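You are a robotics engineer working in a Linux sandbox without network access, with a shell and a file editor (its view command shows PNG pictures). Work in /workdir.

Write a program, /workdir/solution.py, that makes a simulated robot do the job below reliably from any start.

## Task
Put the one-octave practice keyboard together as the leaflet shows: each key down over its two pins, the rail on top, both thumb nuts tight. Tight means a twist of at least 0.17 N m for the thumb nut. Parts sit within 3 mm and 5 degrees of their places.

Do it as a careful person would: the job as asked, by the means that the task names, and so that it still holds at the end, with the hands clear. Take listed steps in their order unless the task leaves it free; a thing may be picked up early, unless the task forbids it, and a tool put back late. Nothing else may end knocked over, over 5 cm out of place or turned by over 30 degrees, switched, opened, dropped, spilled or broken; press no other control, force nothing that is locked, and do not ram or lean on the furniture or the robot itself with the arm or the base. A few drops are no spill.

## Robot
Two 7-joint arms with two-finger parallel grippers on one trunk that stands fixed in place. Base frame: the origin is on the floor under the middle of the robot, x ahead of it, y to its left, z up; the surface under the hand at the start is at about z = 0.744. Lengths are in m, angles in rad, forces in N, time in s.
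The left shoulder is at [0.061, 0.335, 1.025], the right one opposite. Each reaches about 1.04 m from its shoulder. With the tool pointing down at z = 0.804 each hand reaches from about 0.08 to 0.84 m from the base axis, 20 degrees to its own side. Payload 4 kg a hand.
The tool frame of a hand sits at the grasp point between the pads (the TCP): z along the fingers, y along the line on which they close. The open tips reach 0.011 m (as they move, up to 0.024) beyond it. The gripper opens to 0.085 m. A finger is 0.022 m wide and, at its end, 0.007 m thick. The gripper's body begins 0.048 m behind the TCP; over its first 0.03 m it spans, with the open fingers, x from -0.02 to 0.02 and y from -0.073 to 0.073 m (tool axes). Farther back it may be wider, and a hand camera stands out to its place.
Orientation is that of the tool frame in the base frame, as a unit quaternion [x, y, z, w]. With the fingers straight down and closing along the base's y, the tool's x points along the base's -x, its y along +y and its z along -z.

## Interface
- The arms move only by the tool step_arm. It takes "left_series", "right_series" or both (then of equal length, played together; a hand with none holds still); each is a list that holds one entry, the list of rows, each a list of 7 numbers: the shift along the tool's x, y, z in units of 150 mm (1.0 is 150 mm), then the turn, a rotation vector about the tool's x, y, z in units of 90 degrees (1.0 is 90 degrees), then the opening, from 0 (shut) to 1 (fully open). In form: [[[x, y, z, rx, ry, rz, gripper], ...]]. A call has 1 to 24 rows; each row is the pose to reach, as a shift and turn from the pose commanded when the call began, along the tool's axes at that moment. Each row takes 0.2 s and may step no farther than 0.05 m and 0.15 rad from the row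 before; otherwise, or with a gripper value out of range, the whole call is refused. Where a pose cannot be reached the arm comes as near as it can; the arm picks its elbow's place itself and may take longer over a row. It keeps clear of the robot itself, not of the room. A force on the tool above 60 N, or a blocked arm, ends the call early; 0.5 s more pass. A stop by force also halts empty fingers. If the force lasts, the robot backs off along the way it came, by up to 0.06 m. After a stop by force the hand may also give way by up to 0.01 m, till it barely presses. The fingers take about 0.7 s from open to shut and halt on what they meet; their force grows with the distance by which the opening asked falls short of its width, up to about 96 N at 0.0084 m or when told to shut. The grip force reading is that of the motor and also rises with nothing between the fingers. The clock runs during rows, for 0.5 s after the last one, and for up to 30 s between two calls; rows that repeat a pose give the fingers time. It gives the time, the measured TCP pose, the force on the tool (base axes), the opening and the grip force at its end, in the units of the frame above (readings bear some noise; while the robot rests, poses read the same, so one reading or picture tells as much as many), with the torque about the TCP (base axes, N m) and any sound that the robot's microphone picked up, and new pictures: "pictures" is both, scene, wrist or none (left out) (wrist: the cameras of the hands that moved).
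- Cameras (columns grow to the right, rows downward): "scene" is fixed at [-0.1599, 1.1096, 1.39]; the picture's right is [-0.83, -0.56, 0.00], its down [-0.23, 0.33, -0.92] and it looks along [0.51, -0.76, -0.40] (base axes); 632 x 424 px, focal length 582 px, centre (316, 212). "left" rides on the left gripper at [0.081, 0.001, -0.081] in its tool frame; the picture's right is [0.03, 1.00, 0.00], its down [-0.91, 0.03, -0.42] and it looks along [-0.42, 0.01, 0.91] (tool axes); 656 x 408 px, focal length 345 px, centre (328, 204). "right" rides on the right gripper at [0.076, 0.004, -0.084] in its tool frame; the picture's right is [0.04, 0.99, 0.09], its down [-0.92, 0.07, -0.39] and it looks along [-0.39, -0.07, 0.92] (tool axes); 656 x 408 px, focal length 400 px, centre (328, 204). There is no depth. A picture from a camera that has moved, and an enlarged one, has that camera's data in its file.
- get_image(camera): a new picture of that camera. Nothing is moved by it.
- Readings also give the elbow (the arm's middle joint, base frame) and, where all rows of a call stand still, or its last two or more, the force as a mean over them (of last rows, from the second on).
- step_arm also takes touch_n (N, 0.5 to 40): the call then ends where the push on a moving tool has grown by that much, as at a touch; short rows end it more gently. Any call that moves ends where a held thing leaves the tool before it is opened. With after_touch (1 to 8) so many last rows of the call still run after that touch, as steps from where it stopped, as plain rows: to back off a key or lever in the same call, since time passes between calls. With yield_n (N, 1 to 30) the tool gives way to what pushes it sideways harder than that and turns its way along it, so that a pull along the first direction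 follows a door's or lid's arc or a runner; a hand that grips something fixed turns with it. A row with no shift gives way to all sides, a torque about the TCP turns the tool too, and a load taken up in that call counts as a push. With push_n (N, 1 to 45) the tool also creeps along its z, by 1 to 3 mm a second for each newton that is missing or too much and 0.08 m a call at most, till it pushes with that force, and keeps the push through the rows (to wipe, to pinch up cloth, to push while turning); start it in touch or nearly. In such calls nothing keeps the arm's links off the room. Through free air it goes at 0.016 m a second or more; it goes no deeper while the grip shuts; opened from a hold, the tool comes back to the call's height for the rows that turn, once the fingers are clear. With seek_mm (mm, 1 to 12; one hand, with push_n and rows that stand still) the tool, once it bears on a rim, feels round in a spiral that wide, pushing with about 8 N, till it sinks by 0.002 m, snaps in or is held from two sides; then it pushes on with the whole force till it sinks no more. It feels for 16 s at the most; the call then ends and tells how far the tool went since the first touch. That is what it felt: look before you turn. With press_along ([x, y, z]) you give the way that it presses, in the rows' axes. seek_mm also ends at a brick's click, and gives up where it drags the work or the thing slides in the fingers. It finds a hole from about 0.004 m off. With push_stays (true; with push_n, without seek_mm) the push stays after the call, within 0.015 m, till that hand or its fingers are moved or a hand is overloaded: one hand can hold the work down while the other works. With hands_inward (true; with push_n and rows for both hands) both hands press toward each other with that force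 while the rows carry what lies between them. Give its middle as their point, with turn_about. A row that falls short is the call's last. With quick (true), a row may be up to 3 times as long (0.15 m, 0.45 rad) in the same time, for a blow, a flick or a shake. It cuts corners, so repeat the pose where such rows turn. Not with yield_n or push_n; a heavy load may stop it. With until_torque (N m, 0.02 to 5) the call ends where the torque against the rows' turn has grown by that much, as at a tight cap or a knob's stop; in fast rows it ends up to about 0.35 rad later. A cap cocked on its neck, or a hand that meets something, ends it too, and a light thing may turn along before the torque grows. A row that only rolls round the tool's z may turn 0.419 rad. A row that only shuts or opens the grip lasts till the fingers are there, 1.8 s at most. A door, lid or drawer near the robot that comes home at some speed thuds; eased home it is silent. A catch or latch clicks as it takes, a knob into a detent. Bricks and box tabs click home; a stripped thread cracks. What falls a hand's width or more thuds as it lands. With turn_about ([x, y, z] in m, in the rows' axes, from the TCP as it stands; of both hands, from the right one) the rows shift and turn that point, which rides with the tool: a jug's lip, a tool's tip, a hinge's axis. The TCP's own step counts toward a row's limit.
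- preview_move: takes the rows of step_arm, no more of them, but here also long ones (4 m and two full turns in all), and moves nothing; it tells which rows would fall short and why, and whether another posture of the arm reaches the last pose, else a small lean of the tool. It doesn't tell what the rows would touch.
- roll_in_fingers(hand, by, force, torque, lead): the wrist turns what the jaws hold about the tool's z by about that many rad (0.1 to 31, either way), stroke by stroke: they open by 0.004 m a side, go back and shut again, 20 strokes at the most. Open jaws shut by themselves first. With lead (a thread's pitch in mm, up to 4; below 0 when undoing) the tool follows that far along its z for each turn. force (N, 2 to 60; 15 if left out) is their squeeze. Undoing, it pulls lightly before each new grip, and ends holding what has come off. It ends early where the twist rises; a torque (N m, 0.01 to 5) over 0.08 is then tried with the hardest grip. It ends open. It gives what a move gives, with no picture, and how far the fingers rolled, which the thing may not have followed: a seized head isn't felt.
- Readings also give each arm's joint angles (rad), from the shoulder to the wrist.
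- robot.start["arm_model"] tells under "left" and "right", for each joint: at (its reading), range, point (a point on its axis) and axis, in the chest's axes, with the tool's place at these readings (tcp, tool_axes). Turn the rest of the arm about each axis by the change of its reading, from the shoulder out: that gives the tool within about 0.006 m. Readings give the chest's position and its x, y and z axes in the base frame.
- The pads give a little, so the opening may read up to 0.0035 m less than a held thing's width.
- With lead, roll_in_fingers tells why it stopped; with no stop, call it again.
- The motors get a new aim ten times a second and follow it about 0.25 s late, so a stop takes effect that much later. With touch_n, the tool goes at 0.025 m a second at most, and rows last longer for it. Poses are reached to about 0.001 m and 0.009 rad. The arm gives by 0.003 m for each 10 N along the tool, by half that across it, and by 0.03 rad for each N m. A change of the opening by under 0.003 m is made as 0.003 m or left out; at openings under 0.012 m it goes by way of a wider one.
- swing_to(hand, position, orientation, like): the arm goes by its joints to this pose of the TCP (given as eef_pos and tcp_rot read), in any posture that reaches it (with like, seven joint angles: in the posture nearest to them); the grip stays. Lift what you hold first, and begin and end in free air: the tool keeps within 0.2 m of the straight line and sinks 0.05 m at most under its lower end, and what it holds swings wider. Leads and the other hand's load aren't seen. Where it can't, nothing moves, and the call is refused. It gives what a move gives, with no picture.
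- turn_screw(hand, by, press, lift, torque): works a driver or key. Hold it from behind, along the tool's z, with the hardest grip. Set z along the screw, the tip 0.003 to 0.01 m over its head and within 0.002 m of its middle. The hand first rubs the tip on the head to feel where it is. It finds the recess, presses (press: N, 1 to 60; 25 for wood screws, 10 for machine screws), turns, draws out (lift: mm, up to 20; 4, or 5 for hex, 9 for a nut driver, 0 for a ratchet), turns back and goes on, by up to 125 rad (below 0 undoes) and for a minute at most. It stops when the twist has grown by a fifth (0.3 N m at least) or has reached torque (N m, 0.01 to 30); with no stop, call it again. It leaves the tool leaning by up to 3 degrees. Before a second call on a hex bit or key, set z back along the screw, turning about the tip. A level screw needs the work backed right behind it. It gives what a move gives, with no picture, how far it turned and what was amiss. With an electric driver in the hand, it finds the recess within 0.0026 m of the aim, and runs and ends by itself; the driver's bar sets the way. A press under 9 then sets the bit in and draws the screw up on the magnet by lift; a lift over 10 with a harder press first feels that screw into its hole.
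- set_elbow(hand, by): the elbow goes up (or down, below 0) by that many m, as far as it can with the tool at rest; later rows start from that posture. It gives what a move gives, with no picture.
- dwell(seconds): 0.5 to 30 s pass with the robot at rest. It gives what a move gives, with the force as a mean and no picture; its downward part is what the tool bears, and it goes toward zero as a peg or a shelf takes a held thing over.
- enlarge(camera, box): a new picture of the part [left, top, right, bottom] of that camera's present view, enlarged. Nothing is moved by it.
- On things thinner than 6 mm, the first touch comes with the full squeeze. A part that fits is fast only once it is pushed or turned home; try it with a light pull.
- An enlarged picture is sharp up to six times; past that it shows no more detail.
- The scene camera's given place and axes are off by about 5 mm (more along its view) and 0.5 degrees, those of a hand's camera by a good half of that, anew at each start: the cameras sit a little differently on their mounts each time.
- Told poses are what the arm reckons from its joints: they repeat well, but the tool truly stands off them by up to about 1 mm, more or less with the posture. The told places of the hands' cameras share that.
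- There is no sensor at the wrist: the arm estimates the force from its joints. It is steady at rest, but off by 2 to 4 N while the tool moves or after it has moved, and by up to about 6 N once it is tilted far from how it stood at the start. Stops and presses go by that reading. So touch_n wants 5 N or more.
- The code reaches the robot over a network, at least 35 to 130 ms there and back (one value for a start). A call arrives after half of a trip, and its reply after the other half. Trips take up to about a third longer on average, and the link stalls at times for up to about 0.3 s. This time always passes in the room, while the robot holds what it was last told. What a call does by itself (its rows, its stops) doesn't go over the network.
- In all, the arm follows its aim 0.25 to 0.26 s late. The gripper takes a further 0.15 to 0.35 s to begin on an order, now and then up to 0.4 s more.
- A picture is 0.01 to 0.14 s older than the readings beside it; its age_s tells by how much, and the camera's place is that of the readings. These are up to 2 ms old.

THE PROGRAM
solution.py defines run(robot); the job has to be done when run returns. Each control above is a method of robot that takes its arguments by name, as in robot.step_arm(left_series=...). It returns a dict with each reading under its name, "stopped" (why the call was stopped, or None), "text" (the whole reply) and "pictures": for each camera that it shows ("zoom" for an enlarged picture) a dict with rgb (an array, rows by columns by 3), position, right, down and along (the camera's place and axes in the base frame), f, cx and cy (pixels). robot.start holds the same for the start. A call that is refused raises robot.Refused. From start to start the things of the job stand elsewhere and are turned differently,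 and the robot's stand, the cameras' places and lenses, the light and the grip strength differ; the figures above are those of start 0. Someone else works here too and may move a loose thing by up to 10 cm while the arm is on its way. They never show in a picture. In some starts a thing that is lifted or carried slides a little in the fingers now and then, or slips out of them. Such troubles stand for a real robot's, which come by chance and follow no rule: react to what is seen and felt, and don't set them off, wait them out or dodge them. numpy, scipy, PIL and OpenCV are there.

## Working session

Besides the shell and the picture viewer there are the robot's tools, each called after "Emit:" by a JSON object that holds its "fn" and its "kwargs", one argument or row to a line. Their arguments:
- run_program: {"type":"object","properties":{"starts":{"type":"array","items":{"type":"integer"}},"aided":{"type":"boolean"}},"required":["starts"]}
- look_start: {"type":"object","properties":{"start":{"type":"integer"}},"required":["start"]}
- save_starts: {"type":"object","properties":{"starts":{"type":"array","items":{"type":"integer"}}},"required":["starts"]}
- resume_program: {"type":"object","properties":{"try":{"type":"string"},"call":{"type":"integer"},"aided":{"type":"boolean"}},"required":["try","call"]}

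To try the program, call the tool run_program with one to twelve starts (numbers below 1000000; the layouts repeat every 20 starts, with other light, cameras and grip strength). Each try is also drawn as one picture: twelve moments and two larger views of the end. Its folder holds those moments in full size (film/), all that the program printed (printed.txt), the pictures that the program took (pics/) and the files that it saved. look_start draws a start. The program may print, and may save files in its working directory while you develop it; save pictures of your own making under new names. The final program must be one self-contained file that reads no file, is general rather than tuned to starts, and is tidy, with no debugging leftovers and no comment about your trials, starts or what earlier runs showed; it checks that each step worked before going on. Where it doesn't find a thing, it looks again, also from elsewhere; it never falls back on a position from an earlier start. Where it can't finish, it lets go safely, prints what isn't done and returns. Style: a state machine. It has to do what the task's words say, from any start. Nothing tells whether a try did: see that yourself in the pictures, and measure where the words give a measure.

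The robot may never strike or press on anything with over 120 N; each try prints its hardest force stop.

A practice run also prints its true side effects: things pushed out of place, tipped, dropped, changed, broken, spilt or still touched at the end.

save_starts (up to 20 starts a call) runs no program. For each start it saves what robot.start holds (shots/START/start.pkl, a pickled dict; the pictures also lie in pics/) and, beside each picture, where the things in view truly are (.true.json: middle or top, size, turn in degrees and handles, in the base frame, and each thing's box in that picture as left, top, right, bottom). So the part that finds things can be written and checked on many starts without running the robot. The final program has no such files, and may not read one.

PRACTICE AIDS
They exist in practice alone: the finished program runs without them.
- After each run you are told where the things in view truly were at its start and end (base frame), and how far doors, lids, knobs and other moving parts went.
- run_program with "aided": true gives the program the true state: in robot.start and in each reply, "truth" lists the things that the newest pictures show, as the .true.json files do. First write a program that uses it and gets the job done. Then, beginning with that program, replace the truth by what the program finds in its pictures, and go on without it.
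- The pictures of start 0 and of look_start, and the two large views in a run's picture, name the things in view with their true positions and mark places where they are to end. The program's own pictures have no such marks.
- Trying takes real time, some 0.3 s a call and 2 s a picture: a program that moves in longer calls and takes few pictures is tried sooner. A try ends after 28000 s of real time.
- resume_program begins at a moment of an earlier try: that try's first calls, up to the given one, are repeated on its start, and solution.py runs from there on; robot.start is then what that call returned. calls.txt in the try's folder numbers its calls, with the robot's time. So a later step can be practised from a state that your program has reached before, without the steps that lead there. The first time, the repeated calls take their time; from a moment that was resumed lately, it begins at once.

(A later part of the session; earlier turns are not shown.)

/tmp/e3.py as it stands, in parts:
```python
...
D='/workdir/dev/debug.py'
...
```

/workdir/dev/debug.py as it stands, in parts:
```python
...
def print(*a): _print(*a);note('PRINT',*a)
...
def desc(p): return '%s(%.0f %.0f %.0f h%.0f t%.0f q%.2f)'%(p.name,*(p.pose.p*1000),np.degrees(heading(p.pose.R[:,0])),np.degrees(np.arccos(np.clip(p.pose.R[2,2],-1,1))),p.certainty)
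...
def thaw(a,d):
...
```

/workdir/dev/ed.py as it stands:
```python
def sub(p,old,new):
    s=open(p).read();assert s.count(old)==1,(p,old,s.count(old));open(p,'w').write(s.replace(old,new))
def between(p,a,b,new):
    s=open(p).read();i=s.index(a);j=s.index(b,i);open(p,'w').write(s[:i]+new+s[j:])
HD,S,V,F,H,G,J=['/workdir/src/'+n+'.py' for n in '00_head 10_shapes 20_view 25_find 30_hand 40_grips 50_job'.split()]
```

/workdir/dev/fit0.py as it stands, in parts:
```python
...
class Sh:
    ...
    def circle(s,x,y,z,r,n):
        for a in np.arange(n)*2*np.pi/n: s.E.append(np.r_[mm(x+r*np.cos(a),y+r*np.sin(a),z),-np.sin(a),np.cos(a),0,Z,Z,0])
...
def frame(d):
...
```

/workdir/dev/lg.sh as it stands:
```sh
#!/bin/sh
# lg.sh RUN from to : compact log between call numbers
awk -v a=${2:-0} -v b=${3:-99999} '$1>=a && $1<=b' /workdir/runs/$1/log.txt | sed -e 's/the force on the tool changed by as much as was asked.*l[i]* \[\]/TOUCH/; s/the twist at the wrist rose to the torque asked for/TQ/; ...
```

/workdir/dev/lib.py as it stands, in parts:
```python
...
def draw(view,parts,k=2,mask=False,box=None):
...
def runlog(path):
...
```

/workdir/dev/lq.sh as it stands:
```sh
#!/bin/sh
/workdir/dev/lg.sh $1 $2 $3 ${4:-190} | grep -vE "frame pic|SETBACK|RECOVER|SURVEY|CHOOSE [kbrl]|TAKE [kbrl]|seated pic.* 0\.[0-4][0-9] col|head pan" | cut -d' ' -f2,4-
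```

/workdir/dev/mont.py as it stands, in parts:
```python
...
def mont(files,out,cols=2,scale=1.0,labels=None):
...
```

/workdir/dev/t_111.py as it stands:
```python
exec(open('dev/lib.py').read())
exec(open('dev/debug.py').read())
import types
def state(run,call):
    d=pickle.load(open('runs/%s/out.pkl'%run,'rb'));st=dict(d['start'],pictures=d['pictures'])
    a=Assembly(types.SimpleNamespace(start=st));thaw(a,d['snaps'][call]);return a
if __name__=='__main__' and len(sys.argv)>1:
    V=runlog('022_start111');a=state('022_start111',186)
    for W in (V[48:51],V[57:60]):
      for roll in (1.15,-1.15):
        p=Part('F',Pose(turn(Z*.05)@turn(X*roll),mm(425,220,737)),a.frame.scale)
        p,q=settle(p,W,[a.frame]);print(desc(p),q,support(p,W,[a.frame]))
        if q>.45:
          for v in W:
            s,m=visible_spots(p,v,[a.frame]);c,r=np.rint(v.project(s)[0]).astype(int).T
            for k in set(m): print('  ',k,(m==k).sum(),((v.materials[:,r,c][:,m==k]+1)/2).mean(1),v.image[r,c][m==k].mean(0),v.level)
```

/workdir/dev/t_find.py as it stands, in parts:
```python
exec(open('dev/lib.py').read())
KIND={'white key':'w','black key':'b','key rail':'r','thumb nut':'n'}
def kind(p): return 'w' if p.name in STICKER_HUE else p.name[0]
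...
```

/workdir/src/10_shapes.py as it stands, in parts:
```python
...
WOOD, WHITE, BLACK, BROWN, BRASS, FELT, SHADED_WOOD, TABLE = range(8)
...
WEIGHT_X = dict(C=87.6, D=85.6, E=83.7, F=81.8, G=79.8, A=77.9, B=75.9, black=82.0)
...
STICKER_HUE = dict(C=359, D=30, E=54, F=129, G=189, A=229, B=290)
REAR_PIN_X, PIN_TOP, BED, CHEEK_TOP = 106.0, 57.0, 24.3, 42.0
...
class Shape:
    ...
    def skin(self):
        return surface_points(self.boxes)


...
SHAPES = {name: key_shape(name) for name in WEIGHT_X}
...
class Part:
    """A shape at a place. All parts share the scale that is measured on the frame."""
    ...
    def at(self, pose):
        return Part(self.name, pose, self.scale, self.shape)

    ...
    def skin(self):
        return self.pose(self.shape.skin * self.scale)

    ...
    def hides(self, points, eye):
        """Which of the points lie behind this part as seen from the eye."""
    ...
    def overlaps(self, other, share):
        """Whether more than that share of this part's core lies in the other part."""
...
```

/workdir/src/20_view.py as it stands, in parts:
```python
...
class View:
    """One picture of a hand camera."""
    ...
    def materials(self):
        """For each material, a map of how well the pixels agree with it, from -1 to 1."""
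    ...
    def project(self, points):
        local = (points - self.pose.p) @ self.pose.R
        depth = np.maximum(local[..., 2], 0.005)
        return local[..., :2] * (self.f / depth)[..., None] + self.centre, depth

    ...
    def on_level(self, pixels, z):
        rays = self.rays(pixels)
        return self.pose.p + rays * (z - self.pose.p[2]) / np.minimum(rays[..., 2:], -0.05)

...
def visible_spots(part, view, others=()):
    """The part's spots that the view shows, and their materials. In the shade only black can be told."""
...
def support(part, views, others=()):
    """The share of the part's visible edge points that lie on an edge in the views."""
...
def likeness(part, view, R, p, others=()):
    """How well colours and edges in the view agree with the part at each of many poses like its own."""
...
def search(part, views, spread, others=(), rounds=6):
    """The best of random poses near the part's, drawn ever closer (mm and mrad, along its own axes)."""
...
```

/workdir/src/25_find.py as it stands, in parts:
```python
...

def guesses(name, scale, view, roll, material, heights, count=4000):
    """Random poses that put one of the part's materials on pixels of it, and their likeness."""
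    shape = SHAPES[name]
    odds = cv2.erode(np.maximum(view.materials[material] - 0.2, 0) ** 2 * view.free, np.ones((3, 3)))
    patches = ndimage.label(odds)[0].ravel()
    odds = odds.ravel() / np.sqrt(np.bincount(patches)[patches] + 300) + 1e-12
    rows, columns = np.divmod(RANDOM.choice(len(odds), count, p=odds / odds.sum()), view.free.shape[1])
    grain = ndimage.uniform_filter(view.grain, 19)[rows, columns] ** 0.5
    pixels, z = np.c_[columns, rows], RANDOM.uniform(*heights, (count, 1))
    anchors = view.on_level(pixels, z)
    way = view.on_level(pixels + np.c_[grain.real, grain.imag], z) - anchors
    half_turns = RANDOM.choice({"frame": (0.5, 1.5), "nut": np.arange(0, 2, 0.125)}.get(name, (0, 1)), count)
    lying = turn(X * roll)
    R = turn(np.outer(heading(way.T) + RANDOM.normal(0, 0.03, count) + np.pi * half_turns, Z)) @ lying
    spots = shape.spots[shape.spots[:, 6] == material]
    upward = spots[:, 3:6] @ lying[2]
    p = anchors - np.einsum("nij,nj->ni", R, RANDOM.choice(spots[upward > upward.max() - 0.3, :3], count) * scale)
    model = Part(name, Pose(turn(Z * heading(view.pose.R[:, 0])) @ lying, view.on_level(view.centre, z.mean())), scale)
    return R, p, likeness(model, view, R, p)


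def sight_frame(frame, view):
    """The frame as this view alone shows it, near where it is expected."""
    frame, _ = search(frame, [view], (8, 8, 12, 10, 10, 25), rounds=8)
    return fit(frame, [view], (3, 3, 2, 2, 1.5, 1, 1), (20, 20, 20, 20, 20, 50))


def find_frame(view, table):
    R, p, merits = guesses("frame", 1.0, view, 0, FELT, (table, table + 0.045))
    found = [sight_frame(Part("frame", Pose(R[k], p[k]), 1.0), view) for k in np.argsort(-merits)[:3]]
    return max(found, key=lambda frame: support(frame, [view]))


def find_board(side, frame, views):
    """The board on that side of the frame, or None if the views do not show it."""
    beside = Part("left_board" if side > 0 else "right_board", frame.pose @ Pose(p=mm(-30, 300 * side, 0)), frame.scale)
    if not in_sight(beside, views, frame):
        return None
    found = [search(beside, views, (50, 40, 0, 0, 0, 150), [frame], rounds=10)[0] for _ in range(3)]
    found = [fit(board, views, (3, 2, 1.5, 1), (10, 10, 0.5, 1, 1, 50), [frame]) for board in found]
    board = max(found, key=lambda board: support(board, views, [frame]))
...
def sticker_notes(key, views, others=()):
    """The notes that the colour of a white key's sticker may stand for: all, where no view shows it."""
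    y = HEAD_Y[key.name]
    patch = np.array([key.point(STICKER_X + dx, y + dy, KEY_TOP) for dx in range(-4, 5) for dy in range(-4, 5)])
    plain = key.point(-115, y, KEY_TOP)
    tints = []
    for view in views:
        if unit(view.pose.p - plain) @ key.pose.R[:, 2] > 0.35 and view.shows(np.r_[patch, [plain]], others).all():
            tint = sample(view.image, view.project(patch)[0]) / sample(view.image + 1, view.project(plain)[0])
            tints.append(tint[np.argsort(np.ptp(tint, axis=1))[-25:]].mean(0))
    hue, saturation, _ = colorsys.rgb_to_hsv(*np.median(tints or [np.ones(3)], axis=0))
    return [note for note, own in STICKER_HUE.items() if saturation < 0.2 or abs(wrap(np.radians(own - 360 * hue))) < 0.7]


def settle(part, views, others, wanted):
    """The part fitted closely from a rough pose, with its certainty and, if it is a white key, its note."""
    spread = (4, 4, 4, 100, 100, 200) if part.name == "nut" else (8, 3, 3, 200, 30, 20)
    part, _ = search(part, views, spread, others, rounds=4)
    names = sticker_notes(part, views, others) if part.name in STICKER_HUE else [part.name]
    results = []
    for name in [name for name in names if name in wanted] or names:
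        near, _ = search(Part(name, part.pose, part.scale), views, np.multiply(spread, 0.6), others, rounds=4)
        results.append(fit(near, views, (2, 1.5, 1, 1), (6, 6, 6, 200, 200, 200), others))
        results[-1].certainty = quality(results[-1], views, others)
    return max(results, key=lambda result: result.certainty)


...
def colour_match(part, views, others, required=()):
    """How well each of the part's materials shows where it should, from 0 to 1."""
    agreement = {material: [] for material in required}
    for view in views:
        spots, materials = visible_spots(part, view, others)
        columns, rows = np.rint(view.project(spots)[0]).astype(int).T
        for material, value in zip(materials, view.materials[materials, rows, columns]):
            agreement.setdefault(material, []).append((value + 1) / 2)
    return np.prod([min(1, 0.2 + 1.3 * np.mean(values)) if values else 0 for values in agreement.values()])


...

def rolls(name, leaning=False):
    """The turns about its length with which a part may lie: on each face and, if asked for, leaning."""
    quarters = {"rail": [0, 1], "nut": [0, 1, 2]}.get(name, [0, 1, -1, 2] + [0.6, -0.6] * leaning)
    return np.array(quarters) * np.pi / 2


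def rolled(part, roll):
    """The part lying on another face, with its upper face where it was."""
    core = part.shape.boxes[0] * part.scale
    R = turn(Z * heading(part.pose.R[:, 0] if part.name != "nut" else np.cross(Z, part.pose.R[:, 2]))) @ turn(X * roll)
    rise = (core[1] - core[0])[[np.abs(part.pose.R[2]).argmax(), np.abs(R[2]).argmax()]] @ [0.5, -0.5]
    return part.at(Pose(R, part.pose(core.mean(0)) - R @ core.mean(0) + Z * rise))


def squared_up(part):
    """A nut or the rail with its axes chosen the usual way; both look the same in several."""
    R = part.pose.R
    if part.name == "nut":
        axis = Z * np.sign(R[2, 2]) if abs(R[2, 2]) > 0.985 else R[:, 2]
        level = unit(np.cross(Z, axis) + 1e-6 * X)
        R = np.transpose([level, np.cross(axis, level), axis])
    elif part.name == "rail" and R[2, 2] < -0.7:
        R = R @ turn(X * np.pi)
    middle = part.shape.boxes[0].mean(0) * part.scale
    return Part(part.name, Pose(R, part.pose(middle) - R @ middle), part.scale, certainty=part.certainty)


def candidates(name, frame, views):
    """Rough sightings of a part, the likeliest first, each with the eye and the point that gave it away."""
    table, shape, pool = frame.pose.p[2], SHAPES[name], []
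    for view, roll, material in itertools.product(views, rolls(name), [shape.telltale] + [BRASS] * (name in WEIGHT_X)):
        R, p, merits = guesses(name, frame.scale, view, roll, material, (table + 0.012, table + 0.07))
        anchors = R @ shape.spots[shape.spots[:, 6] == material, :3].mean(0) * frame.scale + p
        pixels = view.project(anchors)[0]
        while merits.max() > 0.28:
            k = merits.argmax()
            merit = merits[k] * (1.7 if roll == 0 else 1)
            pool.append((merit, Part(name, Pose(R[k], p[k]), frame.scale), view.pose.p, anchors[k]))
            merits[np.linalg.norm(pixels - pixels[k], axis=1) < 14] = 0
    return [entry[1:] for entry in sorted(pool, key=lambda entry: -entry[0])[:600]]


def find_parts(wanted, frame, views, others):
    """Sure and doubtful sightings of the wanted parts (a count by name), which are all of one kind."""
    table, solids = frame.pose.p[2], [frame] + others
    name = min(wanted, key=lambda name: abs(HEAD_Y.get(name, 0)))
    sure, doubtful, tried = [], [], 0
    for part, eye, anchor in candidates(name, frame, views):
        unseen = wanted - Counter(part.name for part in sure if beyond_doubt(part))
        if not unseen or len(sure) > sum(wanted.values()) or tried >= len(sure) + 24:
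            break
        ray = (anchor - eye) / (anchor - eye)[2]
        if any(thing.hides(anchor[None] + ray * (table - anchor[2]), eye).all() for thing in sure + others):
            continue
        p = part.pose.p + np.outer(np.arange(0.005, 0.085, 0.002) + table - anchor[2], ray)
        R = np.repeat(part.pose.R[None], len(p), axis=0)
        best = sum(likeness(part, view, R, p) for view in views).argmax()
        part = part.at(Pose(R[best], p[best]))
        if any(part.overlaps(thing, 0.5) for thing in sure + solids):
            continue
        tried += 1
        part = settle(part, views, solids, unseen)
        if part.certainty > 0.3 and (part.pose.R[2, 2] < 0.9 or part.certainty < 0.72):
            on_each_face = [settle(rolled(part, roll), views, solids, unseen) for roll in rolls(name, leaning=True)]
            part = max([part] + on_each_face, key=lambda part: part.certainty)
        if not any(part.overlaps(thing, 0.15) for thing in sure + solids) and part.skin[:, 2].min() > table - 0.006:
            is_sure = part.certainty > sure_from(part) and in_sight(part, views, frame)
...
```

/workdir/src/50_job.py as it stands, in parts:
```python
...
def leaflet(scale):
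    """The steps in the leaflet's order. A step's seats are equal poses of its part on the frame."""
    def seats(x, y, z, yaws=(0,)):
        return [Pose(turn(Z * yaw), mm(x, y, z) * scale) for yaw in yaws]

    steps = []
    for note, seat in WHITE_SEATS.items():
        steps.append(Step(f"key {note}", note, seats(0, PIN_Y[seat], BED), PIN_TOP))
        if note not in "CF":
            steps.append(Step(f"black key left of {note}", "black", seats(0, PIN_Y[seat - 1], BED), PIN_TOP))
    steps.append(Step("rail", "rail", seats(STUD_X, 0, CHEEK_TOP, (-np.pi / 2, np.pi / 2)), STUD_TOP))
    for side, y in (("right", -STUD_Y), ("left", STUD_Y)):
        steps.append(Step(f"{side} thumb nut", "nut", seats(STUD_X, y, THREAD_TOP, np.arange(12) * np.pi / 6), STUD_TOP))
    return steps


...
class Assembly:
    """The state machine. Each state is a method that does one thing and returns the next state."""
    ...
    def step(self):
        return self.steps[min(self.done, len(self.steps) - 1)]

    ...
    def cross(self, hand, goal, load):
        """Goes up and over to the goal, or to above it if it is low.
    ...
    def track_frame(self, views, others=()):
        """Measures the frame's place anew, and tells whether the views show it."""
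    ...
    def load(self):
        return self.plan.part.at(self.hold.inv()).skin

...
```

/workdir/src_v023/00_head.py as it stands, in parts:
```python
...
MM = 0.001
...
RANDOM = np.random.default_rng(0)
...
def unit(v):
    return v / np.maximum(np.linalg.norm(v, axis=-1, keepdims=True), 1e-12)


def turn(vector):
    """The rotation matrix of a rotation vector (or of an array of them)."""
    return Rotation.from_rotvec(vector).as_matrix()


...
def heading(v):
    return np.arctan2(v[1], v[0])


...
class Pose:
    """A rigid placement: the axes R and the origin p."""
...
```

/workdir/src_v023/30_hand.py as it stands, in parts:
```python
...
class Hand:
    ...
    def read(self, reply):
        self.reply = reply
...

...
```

View /workdir/pics/a.png

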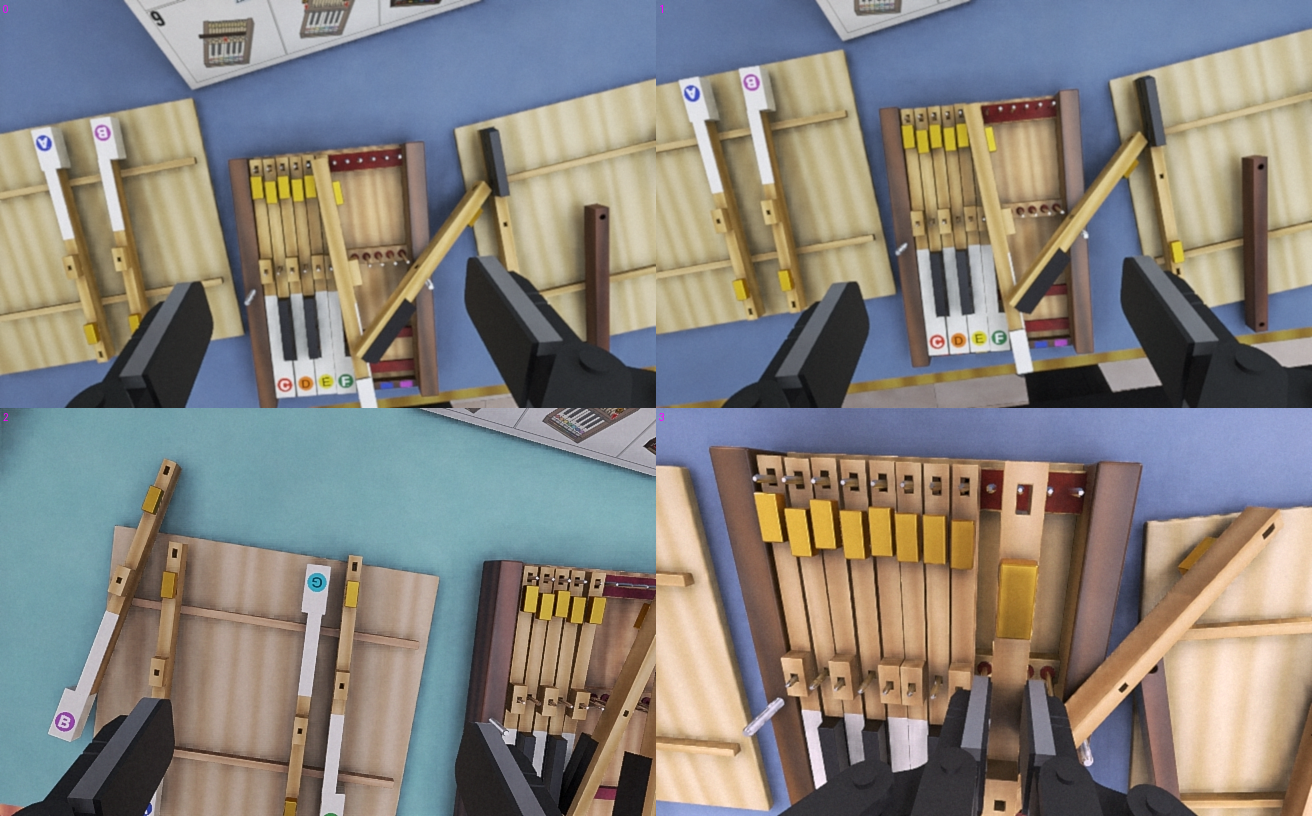

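```bash
cd /workdir
dev/lq.sh 025_start4 1100 1400 | grep -E "plan|PRINT|squeeze|grip pic|close|refine|scan" | cut -c1-170 | head -24; python - <<'E'
exec(open('dev/t_111.py').read())
V=runlog('025_start4');d=pickle.load(open('runs/025_start4/out.pkl','rb'))
for i in [k for k,v in enumerate(V) if v.tag.startswith('SEAT key A')]: print(i,[desc(p) for p in V[i].parts])
E
grep -h "grip pic" runs/02[025]_*/log.txt | awk '{print $NF}' | sort -n | awk '{a[NR]=$1}END{print NR,a[1],a[5],a[10],a[20],a[50],a[100],a[int(NR/2)]}'
```

```text
272 ['A(497 -31 825 h-6 t1 q0.00)', 'frame(502 14 733 h-6 t0 q0.00)']
273 ['A(497 -32 796 h-6 t1 q0.00)', 'frame(502 14 733 h-6 t0 q0.00)']
274 ['A(498 -33 785 h-5 t2 q0.00)', 'frame(502 14 734 h-6 t0 q0.00)']
275 ['A(496 -32 796 h-6 t0 q0.00)', 'frame(502 14 734 h-6 t0 q0.00)']
276 ['A(498 -32 778 h-6 t0 q0.00)']
277 []
298 ['A(495 -32 826 h-6 t1 q0.00)', 'frame(501 14 733 h-6 t0 q0.00)']
299 ['A(495 -32 797 h-6 t1 q0.00)', 'frame(501 14 734 h-6 t0 q0.00)']
300 ['A(497 -31 785 h-6 t1 q0.00)', 'frame(501 14 734 h-6 t0 q0.00)']
301 ['A(496 -32 795 h-6 t0 q0.00)', 'frame(501 14 734 h-6 t0 q0.00)']
302 ['A(496 -32 778 h-6 t0 q0.00)']
303 ['A(496 -32 788 h-6 t1 q0.00)', 'frame(500 14 734 h-6 t0 q0.00)']
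304 ['A(493 -31 796 h-6 t0 q0.00)', 'frame(500 14 734 h-6 t0 q0.00)']
305 []
368 ['A(495 -32 824 h-6 t0 q0.00)', 'frame(500 14 733 h-6 t0 q0.00)']
369 ['A(495 -32 797 h-6 t1 q0.00)', 'frame(500 14 734 h-6 t0 q0.00)']
370 ['A(496 -32 787 h-6 t3 q0.00)', 'frame(500 14 734 h-6 t0 q0.00)']
371 ['A(492 -33 798 h-6 t1 q0.00)', 'frame(500 14 733 h-6 t0 q0.00)']
372 ['A(494 -32 793 h-6 t0 q0.00)', 'frame(500 14 734 h-6 t0 q0.00)']
373 ['A(494 -31 795 h-6 t1 q0.00)', 'frame(499 14 733 h-6 t0 q0.00)']
374 ['A(495 -31 780 h-6 t0 q0.00)']
375 ['A(494 -31 792 h-7 t1 q0.00)', 'frame(499 15 734 h-6 t0 q0.00)']
376 ['A(494 -31 798 h-6 t1 q0.00)', 'frame(499 14 733 h-6 t0 q0.00)']
377 ['A(494 -32 795 h-7 t0 q0.00)', 'frame(500 14 733 h-6 t0 q0.00)']
378 ['A(496 -31 778 h-6 t0 q0.00)']
379 []
442 ['A(494 -31 826 h-6 t0 q0.00)', 'frame(499 15 733 h-6 t0 q0.00)']
443 ['A(494 -32 797 h-6 t0 q0.00)', 'frame(499 14 734 h-6 t0 q0.00)']
444 []
971 0.57 0.59 0.62 0.70 0.77 0.80 0.88
```

```bash
cd /workdir && cat > dev/mkdrops.py <<'E'
exec(open('dev/t_111.py').read().split("if __name__")[0])
import re
KIND={'white key':'w','black key':'b','key rail':'r','thumb nut':'n'}
def kind(n): return 'w' if n in STICKER_HUE else n[0]
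out=[]
for run in sys.argv[1:]:
    d=pickle.load(open('runs/%s/out.pkl'%run,'rb'));L=open('runs/%s/log.txt'%run).read().split('\n')
    for i,l in enumerate(L):
        if 'DROP' in l:
            call=int(l.split()[0]);pics=[]
            for m in L[i:]:
                if 'CHOOSE' in m:break
                if 'scan pic' in m: pics.append(int(re.search(r'scan pic (\d+)',m)[1]))
            if not pics: continue
            out.append(dict(run=run,call=call,snap=d['snaps'][call],cams=d['cams'],start=dict(d['start'],pictures={k:dict(v,rgb=None) for k,v in d['pictures'].items()}),pic=pics[0],scans=len(pics),log=d['log'][pics[0]-2:pics[0]+1]))
pickle.dump(out,open('dev/drops.pkl','wb'));print(len(out))
E
python dev/mkdrops.py $(cd runs; ls -d 025_*); cat > dev/t_drop.py <<'E'
exec(open('dev/t_111.py').read().split("if __name__")[0])
KIND={'white key':'w','black key':'b','key rail':'r','thumb nut':'n'}
def kind(n): return 'w' if n in STICKER_HUE else n[0]
DR=pickle.load(open('dev/drops.pkl','rb'))
def case(k):
    c=DR[k];a=Assembly(types.SimpleNamespace(start=c['start']));thaw(a,c['snap']);V=[];T=[]
    for e in c['log']:
        rgb=cv2.imdecode(e['pic']['rgb'],1);v=View(dict(e['pic'],rgb=rgb),a.hands[e['hand']=='right'].camera,e['gap']);v.rgb=rgb;V.append(v);T+=e['truth'] or []
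    a.track_frame(V,a.loose);return a,V,T
def err(p,T):
    R=turn(Z*heading(p.pose.R[:,0]));s=p.skin@R;m=R@(s.min(0)+s.max(0))/2
    return min([np.linalg.norm(m-t['centre']) for t in T if KIND.get(t['name'])==kind(p.name)]+[9])*1000
def pr(p): return 'q%.2f e%.0f pitch%.0f roll%.0f'%(p.certainty,p.e,np.degrees(np.arcsin(p.pose.R[2,0])),np.degrees(np.arctan2(p.pose.R[2,1],p.pose.R[2,2])))
def one(k):
    a,V,T=case(k);t=time.time();S,D=find_parts(Counter([a.step.name]),a.frame,V,a.loose)
    for p in S+D:p.e=err(p,T)
    return (S and S[0].e<6 and len(S)==1 and S[0].certainty>.68),'%d %s:%d %s n%d |'%(k,DR[k]['run'][1:].replace('_start','/'),DR[k]['pic'],a.step.name,DR[k]['scans'])+' '.join(['SURE '+pr(p) for p in S]+['d '+pr(p) for p in D[:1]])+' %.0fs'%(time.time()-t)
if sys.argv[0].endswith('t_drop.py'):
    from multiprocessing import Pool
    with Pool(2) as p:
        for ok,t in p.imap(one,[int(a) for a in sys.argv[1:]] or range(len(DR))):
            if not ok or sys.argv[1:]:print(t)
E
time python dev/t_drop.py
```

```text
34multiprocessing.pool.RemoteTraceback: 
"""
Traceback (most recent call last):
  File "/workdir/dev/t_drop.py", line 15, in one
    a,V,T=case(k);t=time.time();S,D=find_parts(Counter([a.step.name]),a.frame,V,a.loose)
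          ~~~~^^^
  File "/workdir/dev/t_drop.py", line 9, in case
    a.track_frame(V,a.loose);return a,V,T
    ~~~~~~~~~~~~~^^^^^^^^^^^
  File "<string>", line 25, in f
  File "<string>", line 34, in <lambda>
  File "<string>", line 11, in mark
IndexError: list index out of range
"""

The above exception was the direct cause of the following exception:

Traceback (most recent call last):
  File "/workdir/dev/t_drop.py", line 21, in <module>
    for ok,t in p.imap(one,[int(a) for a in sys.argv[1:]] or range(len(DR))):
                ~~~~~~^^^^^^^^^^^^^^^^^^^^^^^^^^^^^^^^^^^^^^^^^^^^^^^^^^^^^^
IndexError: list index out of range

real	0m0.857s
user	0m1.069s
sys	0m0.104s
```

```bash
cd /workdir && sed -i 's/^import types$/import types;LOG.append(dict(parts=[]))/' dev/t_111.py && time python dev/t_drop.py
```

```text
multiprocessing.pool.RemoteTraceback: 
"""
Traceback (most recent call last):
  File "/workdir/dev/t_drop.py", line 15, in one
    a,V,T=case(k);t=time.time();S,D=find_parts(Counter([a.step.name]),a.frame,V,a.loose)
          ~~~~^^^
  File "/workdir/dev/t_drop.py", line 9, in case
    a.track_frame(V,a.loose);return a,V,T
    ~~~~~~~~~~~~~^^^^^^^^^^^
  File "<string>", line 25, in f
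  File "<string>", line 34, in <lambda>
AttributeError: 'View' object has no attribute 'n'
"""

The above exception was the direct cause of the following exception:

Traceback (most recent call last):
  File "/workdir/dev/t_drop.py", line 21, in <module>
    for ok,t in p.imap(one,[int(a) for a in sys.argv[1:]] or range(len(DR))):
                ~~~~~~^^^^^^^^^^^^^^^^^^^^^^^^^^^^^^^^^^^^^^^^^^^^^^^^^^^^^^
AttributeError: 'View' object has no attribute 'n'

real	0m0.844s
user	0m1.035s
sys	0m0.113s
```

```bash
cd /workdir && sed -i 's/^import types;/import types;View.n=0;/' dev/t_111.py && time python dev/t_drop.py 2>&1 | tail -30
```

```text
5 25/1:122 B n1 |SURE q0.80 e6 pitch8 roll80 d q0.58 e5 pitch4 roll77 4s
6 25/1:141 rail n20 |d q0.82 e1 pitch-0 roll89 5s
7 25/1:238 nut n1 |SURE q0.81 e9000 pitch0 roll0 0s
13 25/19:72 black n20 |d q0.41 e10 pitch-8 roll159 5s
14 25/19:154 black n20 |d q0.39 e49 pitch-0 roll10 8s
16 25/3:20 C n1 | 20s
18 25/3:66 black n20 |d q0.46 e9 pitch-3 roll103 14s
24 25/4:82 E n1 |SURE q0.62 e4 pitch-8 roll166 d q0.48 e187 pitch3 roll148 10s
25 25/4:95 black n20 | 5s
real	1m43.071s
user	3m12.618s
sys	0m4.807s
```

```bash
cd /workdir && cat > /tmp/e6.py <<'E'
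exec(open('/workdir/dev/ed.py').read())
between(F,'def rolls(','def squared_up','''def rolls(name, leaning=False):
    """The turns about its length with which a part may lie: on each face and, if asked for, leaning."""
    quarters = {"rail": [0, 1], "nut": [0, 1, 2]}.get(name, [0, 1, -1, 2])
    return np.array(quarters + [quarter + 0.5 for quarter in quarters if leaning]) * np.pi / 2


def rolled(part, roll):
    """The part lying on another face, with its upper face where it was."""
    core = part.shape.boxes[0] * part.scale
    along = unit(np.cross(Z, part.pose.R[:, 2]) + 1e-6 * X) if part.name == "nut" else part.pose.R[:, 0]
    across = unit(np.cross(Z, along))
    R = np.transpose([along, across, np.cross(along, across)]) @ turn(X * roll)
    rise = (core[1] - core[0])[[np.abs(part.pose.R[2]).argmax(), np.abs(R[2]).argmax()]] @ [0.5, -0.5]
    return part.at(Pose(R, part.pose(core.mean(0)) - R @ core.mean(0) + Z * rise))


''')
sub(F,'''def find_parts(''','''def ranged(part, eye, anchor, views, table):
    """One view tells neither the distance nor the slope of a part: the best of them by all views."""
    ray = (anchor - eye) / (anchor - eye)[2]
    slope, z = (grid.ravel() for grid in np.meshgrid(np.linspace(-0.4, 0.4, 21), np.arange(5, 85, 2.5) * MM))
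    tilts = turn(np.outer(slope, unit(np.cross(ray, part.pose.R[:, 0]))))
    R, p = tilts @ part.pose.R, anchor + np.outer(table + z - anchor[2], ray) + tilts @ (part.pose.p - anchor)
    best = (sum(likeness(part, view, R, p) for view in views) - 0.2 * np.abs(slope)).argmax()
    return part.at(Pose(R[best], p[best]))


def find_parts(''')
between(F,'''        ray = (anchor - eye) / (anchor - eye)[2]
        if any''','''        if any(part.overlaps(thing, 0.5)''','''        below = eye + (anchor - eye) * (table - eye[2]) / (anchor - eye)[2]
        if any(thing.hides(below[None], eye).all() for thing in sure + others):
            continue
        part = ranged(part, eye, anchor, views, table)
''')
sub(F,'(8, 3, 3, 200, 30, 20)','(8, 3, 3, 200, 30, 30)')
E
python /tmp/e6.py;  time python dev/t_drop.py 5 6 13 14 16 18 24 25 2>&1 | tail -30
```

```text
5 25/1:122 B n1 |SURE q0.80 e6 pitch8 roll80 6s
6 25/1:141 rail n20 |d q0.82 e1 pitch-0 roll89 9s
13 25/19:72 black n20 |d q0.50 e3 pitch-14 roll156 7s
14 25/19:154 black n20 |d q0.35 e13 pitch-16 roll-1 10s
16 25/3:20 C n1 | 23s
18 25/3:66 black n20 |SURE q0.84 e1 pitch-16 roll104 2s
24 25/4:82 E n1 |SURE q0.89 e4 pitch-12 roll165 2s
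25 25/4:95 black n20 | 9s
real	0m41.082s
user	1m16.430s
sys	0m1.178s
```

```bash
cd /workdir && cat > /tmp/t.py <<'E'
exec(open('dev/t_drop.py').read())
ims=[]
for k in (13,14,16,25):
    a,V,T=case(k);C=candidates(a.step.name,a.frame,V)
    ims+=[draw(v,[],1) for v in V]
    print(k,len(C),[(t['centre'],t['yaw'],t['tilt']) for t in T if KIND.get(t['name'])==kind(a.step.name) and t['tilt']>8][:2],a.level)
mont(ims,'pics/a.png',3,.7)
E
python /tmp/t.py
```

```text
13 124 [([0.477, -0.067, 0.791], 107.0, 145), ([0.477, -0.067, 0.791], 107.0, 145)] 0.7332529836160844
14 168 [([0.475, -0.093, 0.791], 88.0, 139), ([0.477, -0.068, 0.794], 80.0, 159)] 0.7332529836160844
16 275 [([0.496, 0.343, 0.755], 180.0, 90), ([0.496, 0.343, 0.755], 180.0, 90)] 0.7361827019987346
25 164 [([0.492, -0.087, 0.776], 27.0, 159), ([0.492, -0.087, 0.776], 27.0, 159)] 0.7332842026009815
```

View /workdir/pics/a.png

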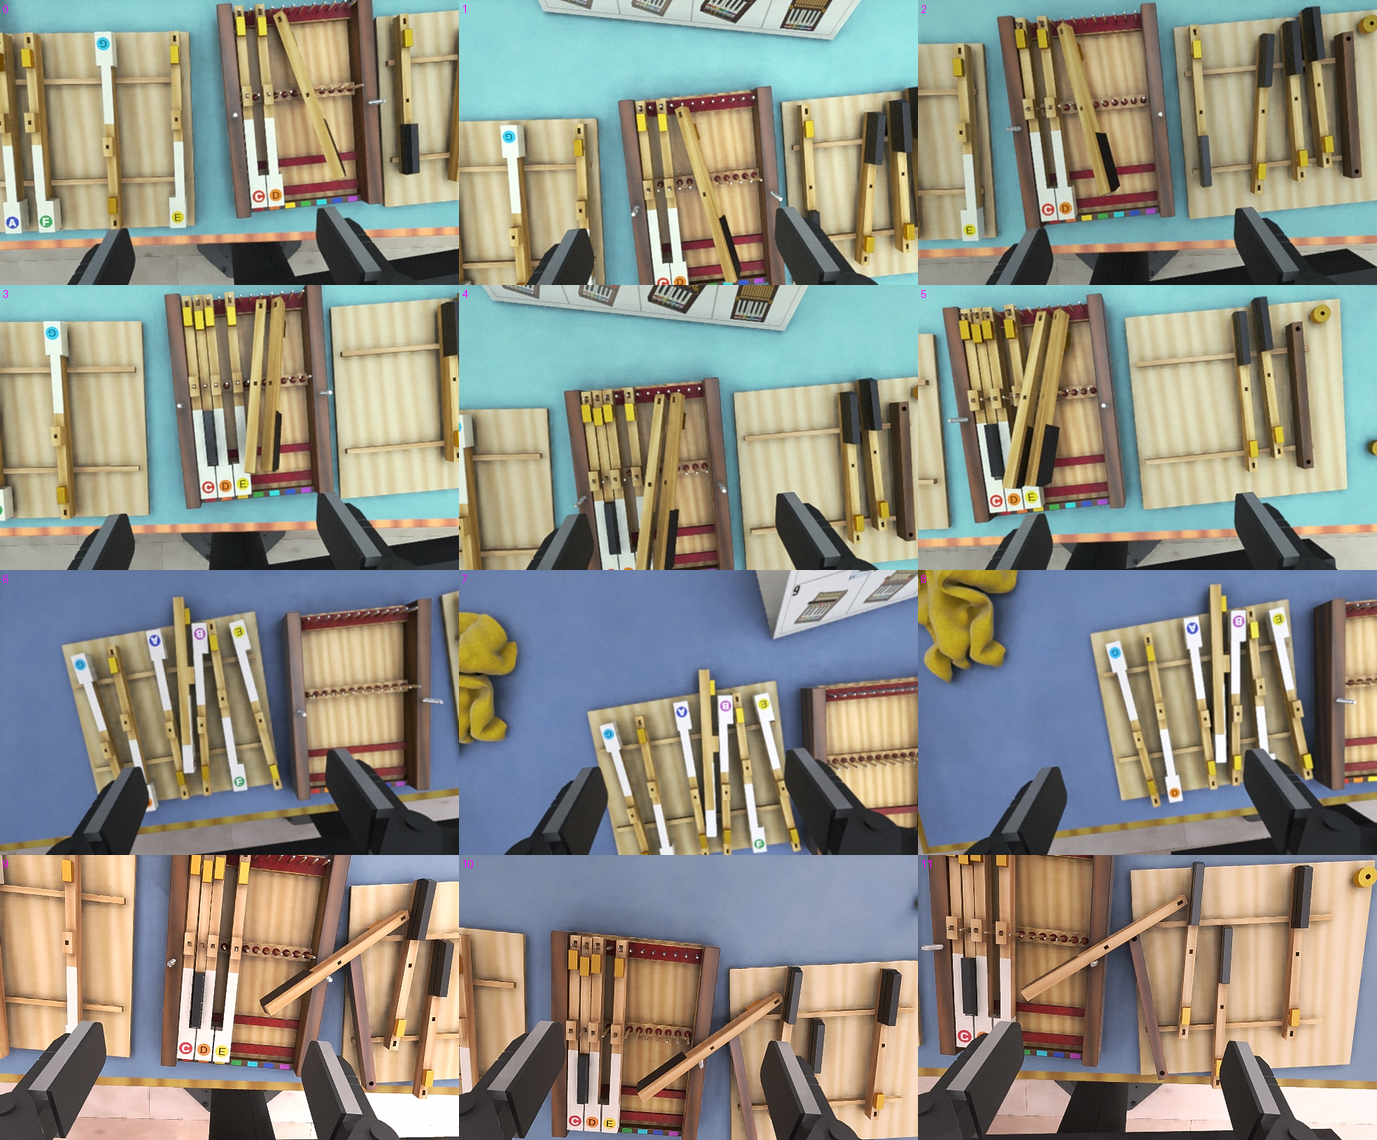

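```bash
cd /workdir && cat > /tmp/e7.py <<'E'
exec(open('/workdir/dev/ed.py').read())
between(F,'def guesses(','def sight_frame','''def guesses(name, scale, view, roll, material, heights, count=4000):
    """Random poses that put a material of the part on pixels of it, and the points where it then lies."""
    odds = cv2.erode(np.maximum(view.materials[material] - 0.2, 0) ** 2 * view.free, np.ones((3, 3)))
    patches = ndimage.label(odds)[0].ravel()
    odds = odds.ravel() / np.sqrt(np.bincount(patches)[patches] + 300) + 1e-12
    rows, columns = np.divmod(RANDOM.choice(len(odds), count, p=odds / odds.sum()), view.free.shape[1])
    grain = ndimage.uniform_filter(view.grain, 19)[rows, columns] ** 0.5
    pixels, z = np.c_[columns, rows], RANDOM.uniform(*heights, (count, 1))
    anchors = view.on_level(pixels, z)
    way = view.on_level(pixels + np.c_[grain.real, grain.imag], z) - anchors
    half_turns = RANDOM.choice({"frame": (0.5, 1.5), "nut": np.arange(0, 2, 0.125)}.get(name, (0, 1)), count)
    lying = turn(X * roll)
    R = turn(np.outer(heading(way.T) + RANDOM.normal(0, 0.03, count) + np.pi * half_turns, Z)) @ lying
    spots = SHAPES[name].spots[SHAPES[name].spots[:, 6] == material]
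    upward = spots[:, 3:6] @ lying[2]
    on_top = spots[upward > upward.max() - 0.3, :3] * scale
    p = anchors - np.einsum("nij,nj->ni", R, RANDOM.choice(on_top, count))
    return R, p, R @ on_top.mean(0) + p


def upturned_guesses(scale, view, table):
    """Poses of a key on its back that put its two slots on dark dots, and the points midway between them."""
    grey, line = view.image.mean(2), np.ones((1, 15), np.uint8)
    strokes = (line, line.T, np.eye(11, dtype=np.uint8), np.eye(11, dtype=np.uint8)[::-1].copy())
    darkness = np.min([cv2.morphologyEx(grey, cv2.MORPH_BLACKHAT, stroke) for stroke in strokes], axis=0)
    darkness = cv2.GaussianBlur(darkness, (0, 0), 1.5) * view.free
    peaks = np.argsort(darkness * (darkness == ndimage.maximum_filter(darkness, 9)), axis=None)[-80:]
    dots = view.on_level(np.transpose(np.divmod(peaks, grey.shape[1])[::-1]), table + 0.045) - view.pose.p
    balance, rear = (dots[k] for k in np.nonzero(1 - np.eye(len(dots))))
    nearer = REAR_PIN_X * MM * scale / np.linalg.norm(rear - balance, axis=1, keepdims=True)
    fitting = np.argsort(np.abs(np.log(nearer[:, 0])))[:1500]
    balance, rear = (view.pose.p + (ends * nearer)[fitting] for ends in (balance, rear))
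    return turn(np.outer(heading((rear - balance).T), Z)) @ turn(X * np.pi), balance, (balance + rear) / 2


def rough_likeness(name, scale, view, roll, R, p):
    """The likeness of poses all over the view, going by what shows of the part in the view's middle."""
    lying = turn(Z * heading(view.pose.R[:, 0])) @ turn(X * roll)
    return likeness(Part(name, Pose(lying, view.on_level(view.centre, np.median(p[:, 2]))), scale), view, R, p)


''')
sub(F,'''    R, p, merits = guesses("frame", 1.0, view, 0, FELT, (table, table + 0.045))
''','''    R, p, _ = guesses("frame", 1.0, view, 0, FELT, (table, table + 0.045))
    merits = rough_likeness("frame", 1.0, view, 0, R, p)
''')
between(F,'''    table, shape, pool =''','''    return [entry[1:]''','''    table, scale, pool = frame.pose.p[2], frame.scale, []
    is_key = name in WEIGHT_X
    for view in views:
        batches = [(roll, guesses(name, scale, view, roll, material, (table + 0.012, table + 0.07)))
                   for roll in rolls(name) for material in [SHAPES[name].telltale] + [BRASS] * is_key]
        if is_key:
            batches.append((np.pi, upturned_guesses(scale, view, table)))
        for roll, (R, p, anchors) in batches:
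            merits, pixels = rough_likeness(name, scale, view, roll, R, p), view.project(anchors)[0]
            while merits.max() > 0.28:
                k = merits.argmax()
                merit = merits[k] * (1.7 if roll == 0 else 1)
                pool.append((merit, Part(name, Pose(R[k], p[k]), scale), view.pose.p, anchors[k]))
                merits[np.linalg.norm(pixels - pixels[k], axis=1) < 14] = 0
''')
sub(F,'if values else 0 for','if values else 0.8 for')
E
python /tmp/e7.py;  time python dev/t_drop.py 13 14 18 24 25 13 25 2>&1 | tail -30
cat > /tmp/t.py <<'E'
exec(open('dev/t_drop.py').read())
for k in (13,14,25):
    a,V,T=case(k);C=candidates(a.step.name,a.frame,V);T=[t for t in T if t['tilt']>100];print(k,len(C))
    for i,(p,e,an) in enumerate(C):
        if p.pose.R[2,2]>-.9:continue
        q=ranged(p,e,an,V,a.level)
        if err(q,T)<14:
            r=settle(q,V,[a.frame]+a.loose,['black']);r.e=err(r,T);print('  ',i,'%.0f'%err(q,T),pr(r),'sup %.2f'%support(r,V,[a.frame]+a.loose),[t.name for t in [a.frame]+a.loose if r.overlaps(t,.15)])
E
python /tmp/t.py
```

```text
13 25/19:72 black n20 |d q0.62 e5 pitch-15 roll150 14s
14 25/19:154 black n20 |d q0.46 e7 pitch-14 roll170 18s
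18 25/3:66 black n20 |SURE q0.84 e1 pitch-16 roll104 2s
24 25/4:82 E n1 |SURE q0.89 e4 pitch-12 roll165 4s
25 25/4:95 black n20 |d q0.56 e38 pitch-1 roll-172 12s
13 25/19:72 black n20 |d q0.61 e5 pitch-15 roll150 17s
25 25/4:95 black n20 | 14s
13 192
   38 11 q0.53 e5 pitch-15 roll150 sup 0.77 []
   39 8 q0.52 e5 pitch-15 roll150 sup 0.75 []
   46 8 q0.59 e3 pitch-14 roll151 sup 0.68 []
   138 13 q0.41 e10 pitch-9 roll158 sup 0.49 []
   165 3 q0.50 e5 pitch-15 roll155 sup 0.59 []
14 219
   23 6 q0.19 e5 pitch-17 roll175 sup 0.69 []
   25 5 q0.31 e5 pitch-14 roll179 sup 0.64 []
   29 4 q0.19 e5 pitch-17 roll175 sup 0.69 []
   64 10 q0.46 e8 pitch-14 roll175 sup 0.46 []
   82 5 q0.22 e5 pitch-17 roll175 sup 0.70 []
   89 14 q0.41 e12 pitch-6 roll171 sup 0.41 []
   170 10 q0.08 e9 pitch-2 roll-175 sup 0.36 []
25 204
   25 3 q0.30 e6 pitch-18 roll-168 sup 0.87 []
   28 5 q0.29 e6 pitch-18 roll-168 sup 0.87 []
   32 7 q0.29 e6 pitch-18 roll-168 sup 0.87 []
   71 11 q0.12 e10 pitch14 roll179 sup 0.52 []
   129 4 q0.12 e5 pitch23 roll-163 sup 0.42 []
real	0m49.208s
user	1m29.176s
sys	0m1.179s
```

```bash
cd /workdir && cat > /tmp/t.py <<'E'
exec(open('dev/t_drop.py').read())
ims=[]
for k in (13,25):
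    a,V,T=case(k);C=candidates(a.step.name,a.frame,V);T=[t for t in T if t['tilt']>100];O=[a.frame]+a.loose
    Q=[ranged(p,e,an,V,a.level) for p,e,an in C[:60] if p.pose.R[2,2]<-.9]
    r=max((settle(q,V,O,['black']) for q in Q if err(q,T)<14),key=lambda r:support(r,V,O));r.e=err(r,T);print(k,pr(r))
    for v in V:
        s,m=visible_spots(r,v,O);c,w=np.rint(v.project(s)[0]).astype(int).T
        for j in set(m): print('  ',j,(m==j).sum(),((v.materials[:,w,c][:,m==j]+1)/2).mean(1),v.image[w,c][m==j].mean(0).round())
        u=np.clip(v.project(r.pose.p)[0],125,[531,283]);im=draw(v,[r],2)
        for x,y,j in zip(c,w,m): cv2.circle(im,(2*int(x),2*int(y)),2,(255,0,0) if j==BLACK else (0,0,255),-1)
        ims.append(np.ascontiguousarray(im[int(2*u[1]-250):int(2*u[1]+250),int(2*u[0]-250):int(2*u[0]+250)]))
mont(ims,'pics/a.png',3,.9)
E
python /tmp/t.py
```

```text
13 q0.53 e5 pitch-15 roll150
   0 13 [0.94 0.02 0.03 0.13 0.49 0.04 0.27 0.05] [206. 184. 116.]
   0 13 [0.9  0.02 0.03 0.13 0.54 0.05 0.41 0.05] [202. 175. 106.]
   2 7 [0.77 0.01 0.15 0.22 0.04 0.13 0.99 0.07] [44. 36. 23.]
   0 13 [0.9  0.02 0.03 0.12 0.56 0.04 0.33 0.04] [180. 158.  94.]
   2 7 [0.66 0.03 0.6  0.3  0.04 0.21 0.84 0.13] [29. 24. 19.]
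25 q0.30 e6 pitch-18 roll-168
   0 13 [0.98 0.05 0.04 0.23 0.29 0.06 0.22 0.06] [254. 204. 154.]
   2 7 [0.75 0.02 0.09 0.43 0.05 0.27 0.95 0.07] [63. 43. 33.]
   0 13 [0.98 0.05 0.05 0.24 0.32 0.07 0.24 0.06] [226. 178. 135.]
   2 7 [0.74 0.02 0.14 0.44 0.05 0.28 0.94 0.09] [46. 32. 26.]
   0 13 [0.97 0.05 0.04 0.32 0.28 0.08 0.27 0.06] [218. 171. 131.]
```

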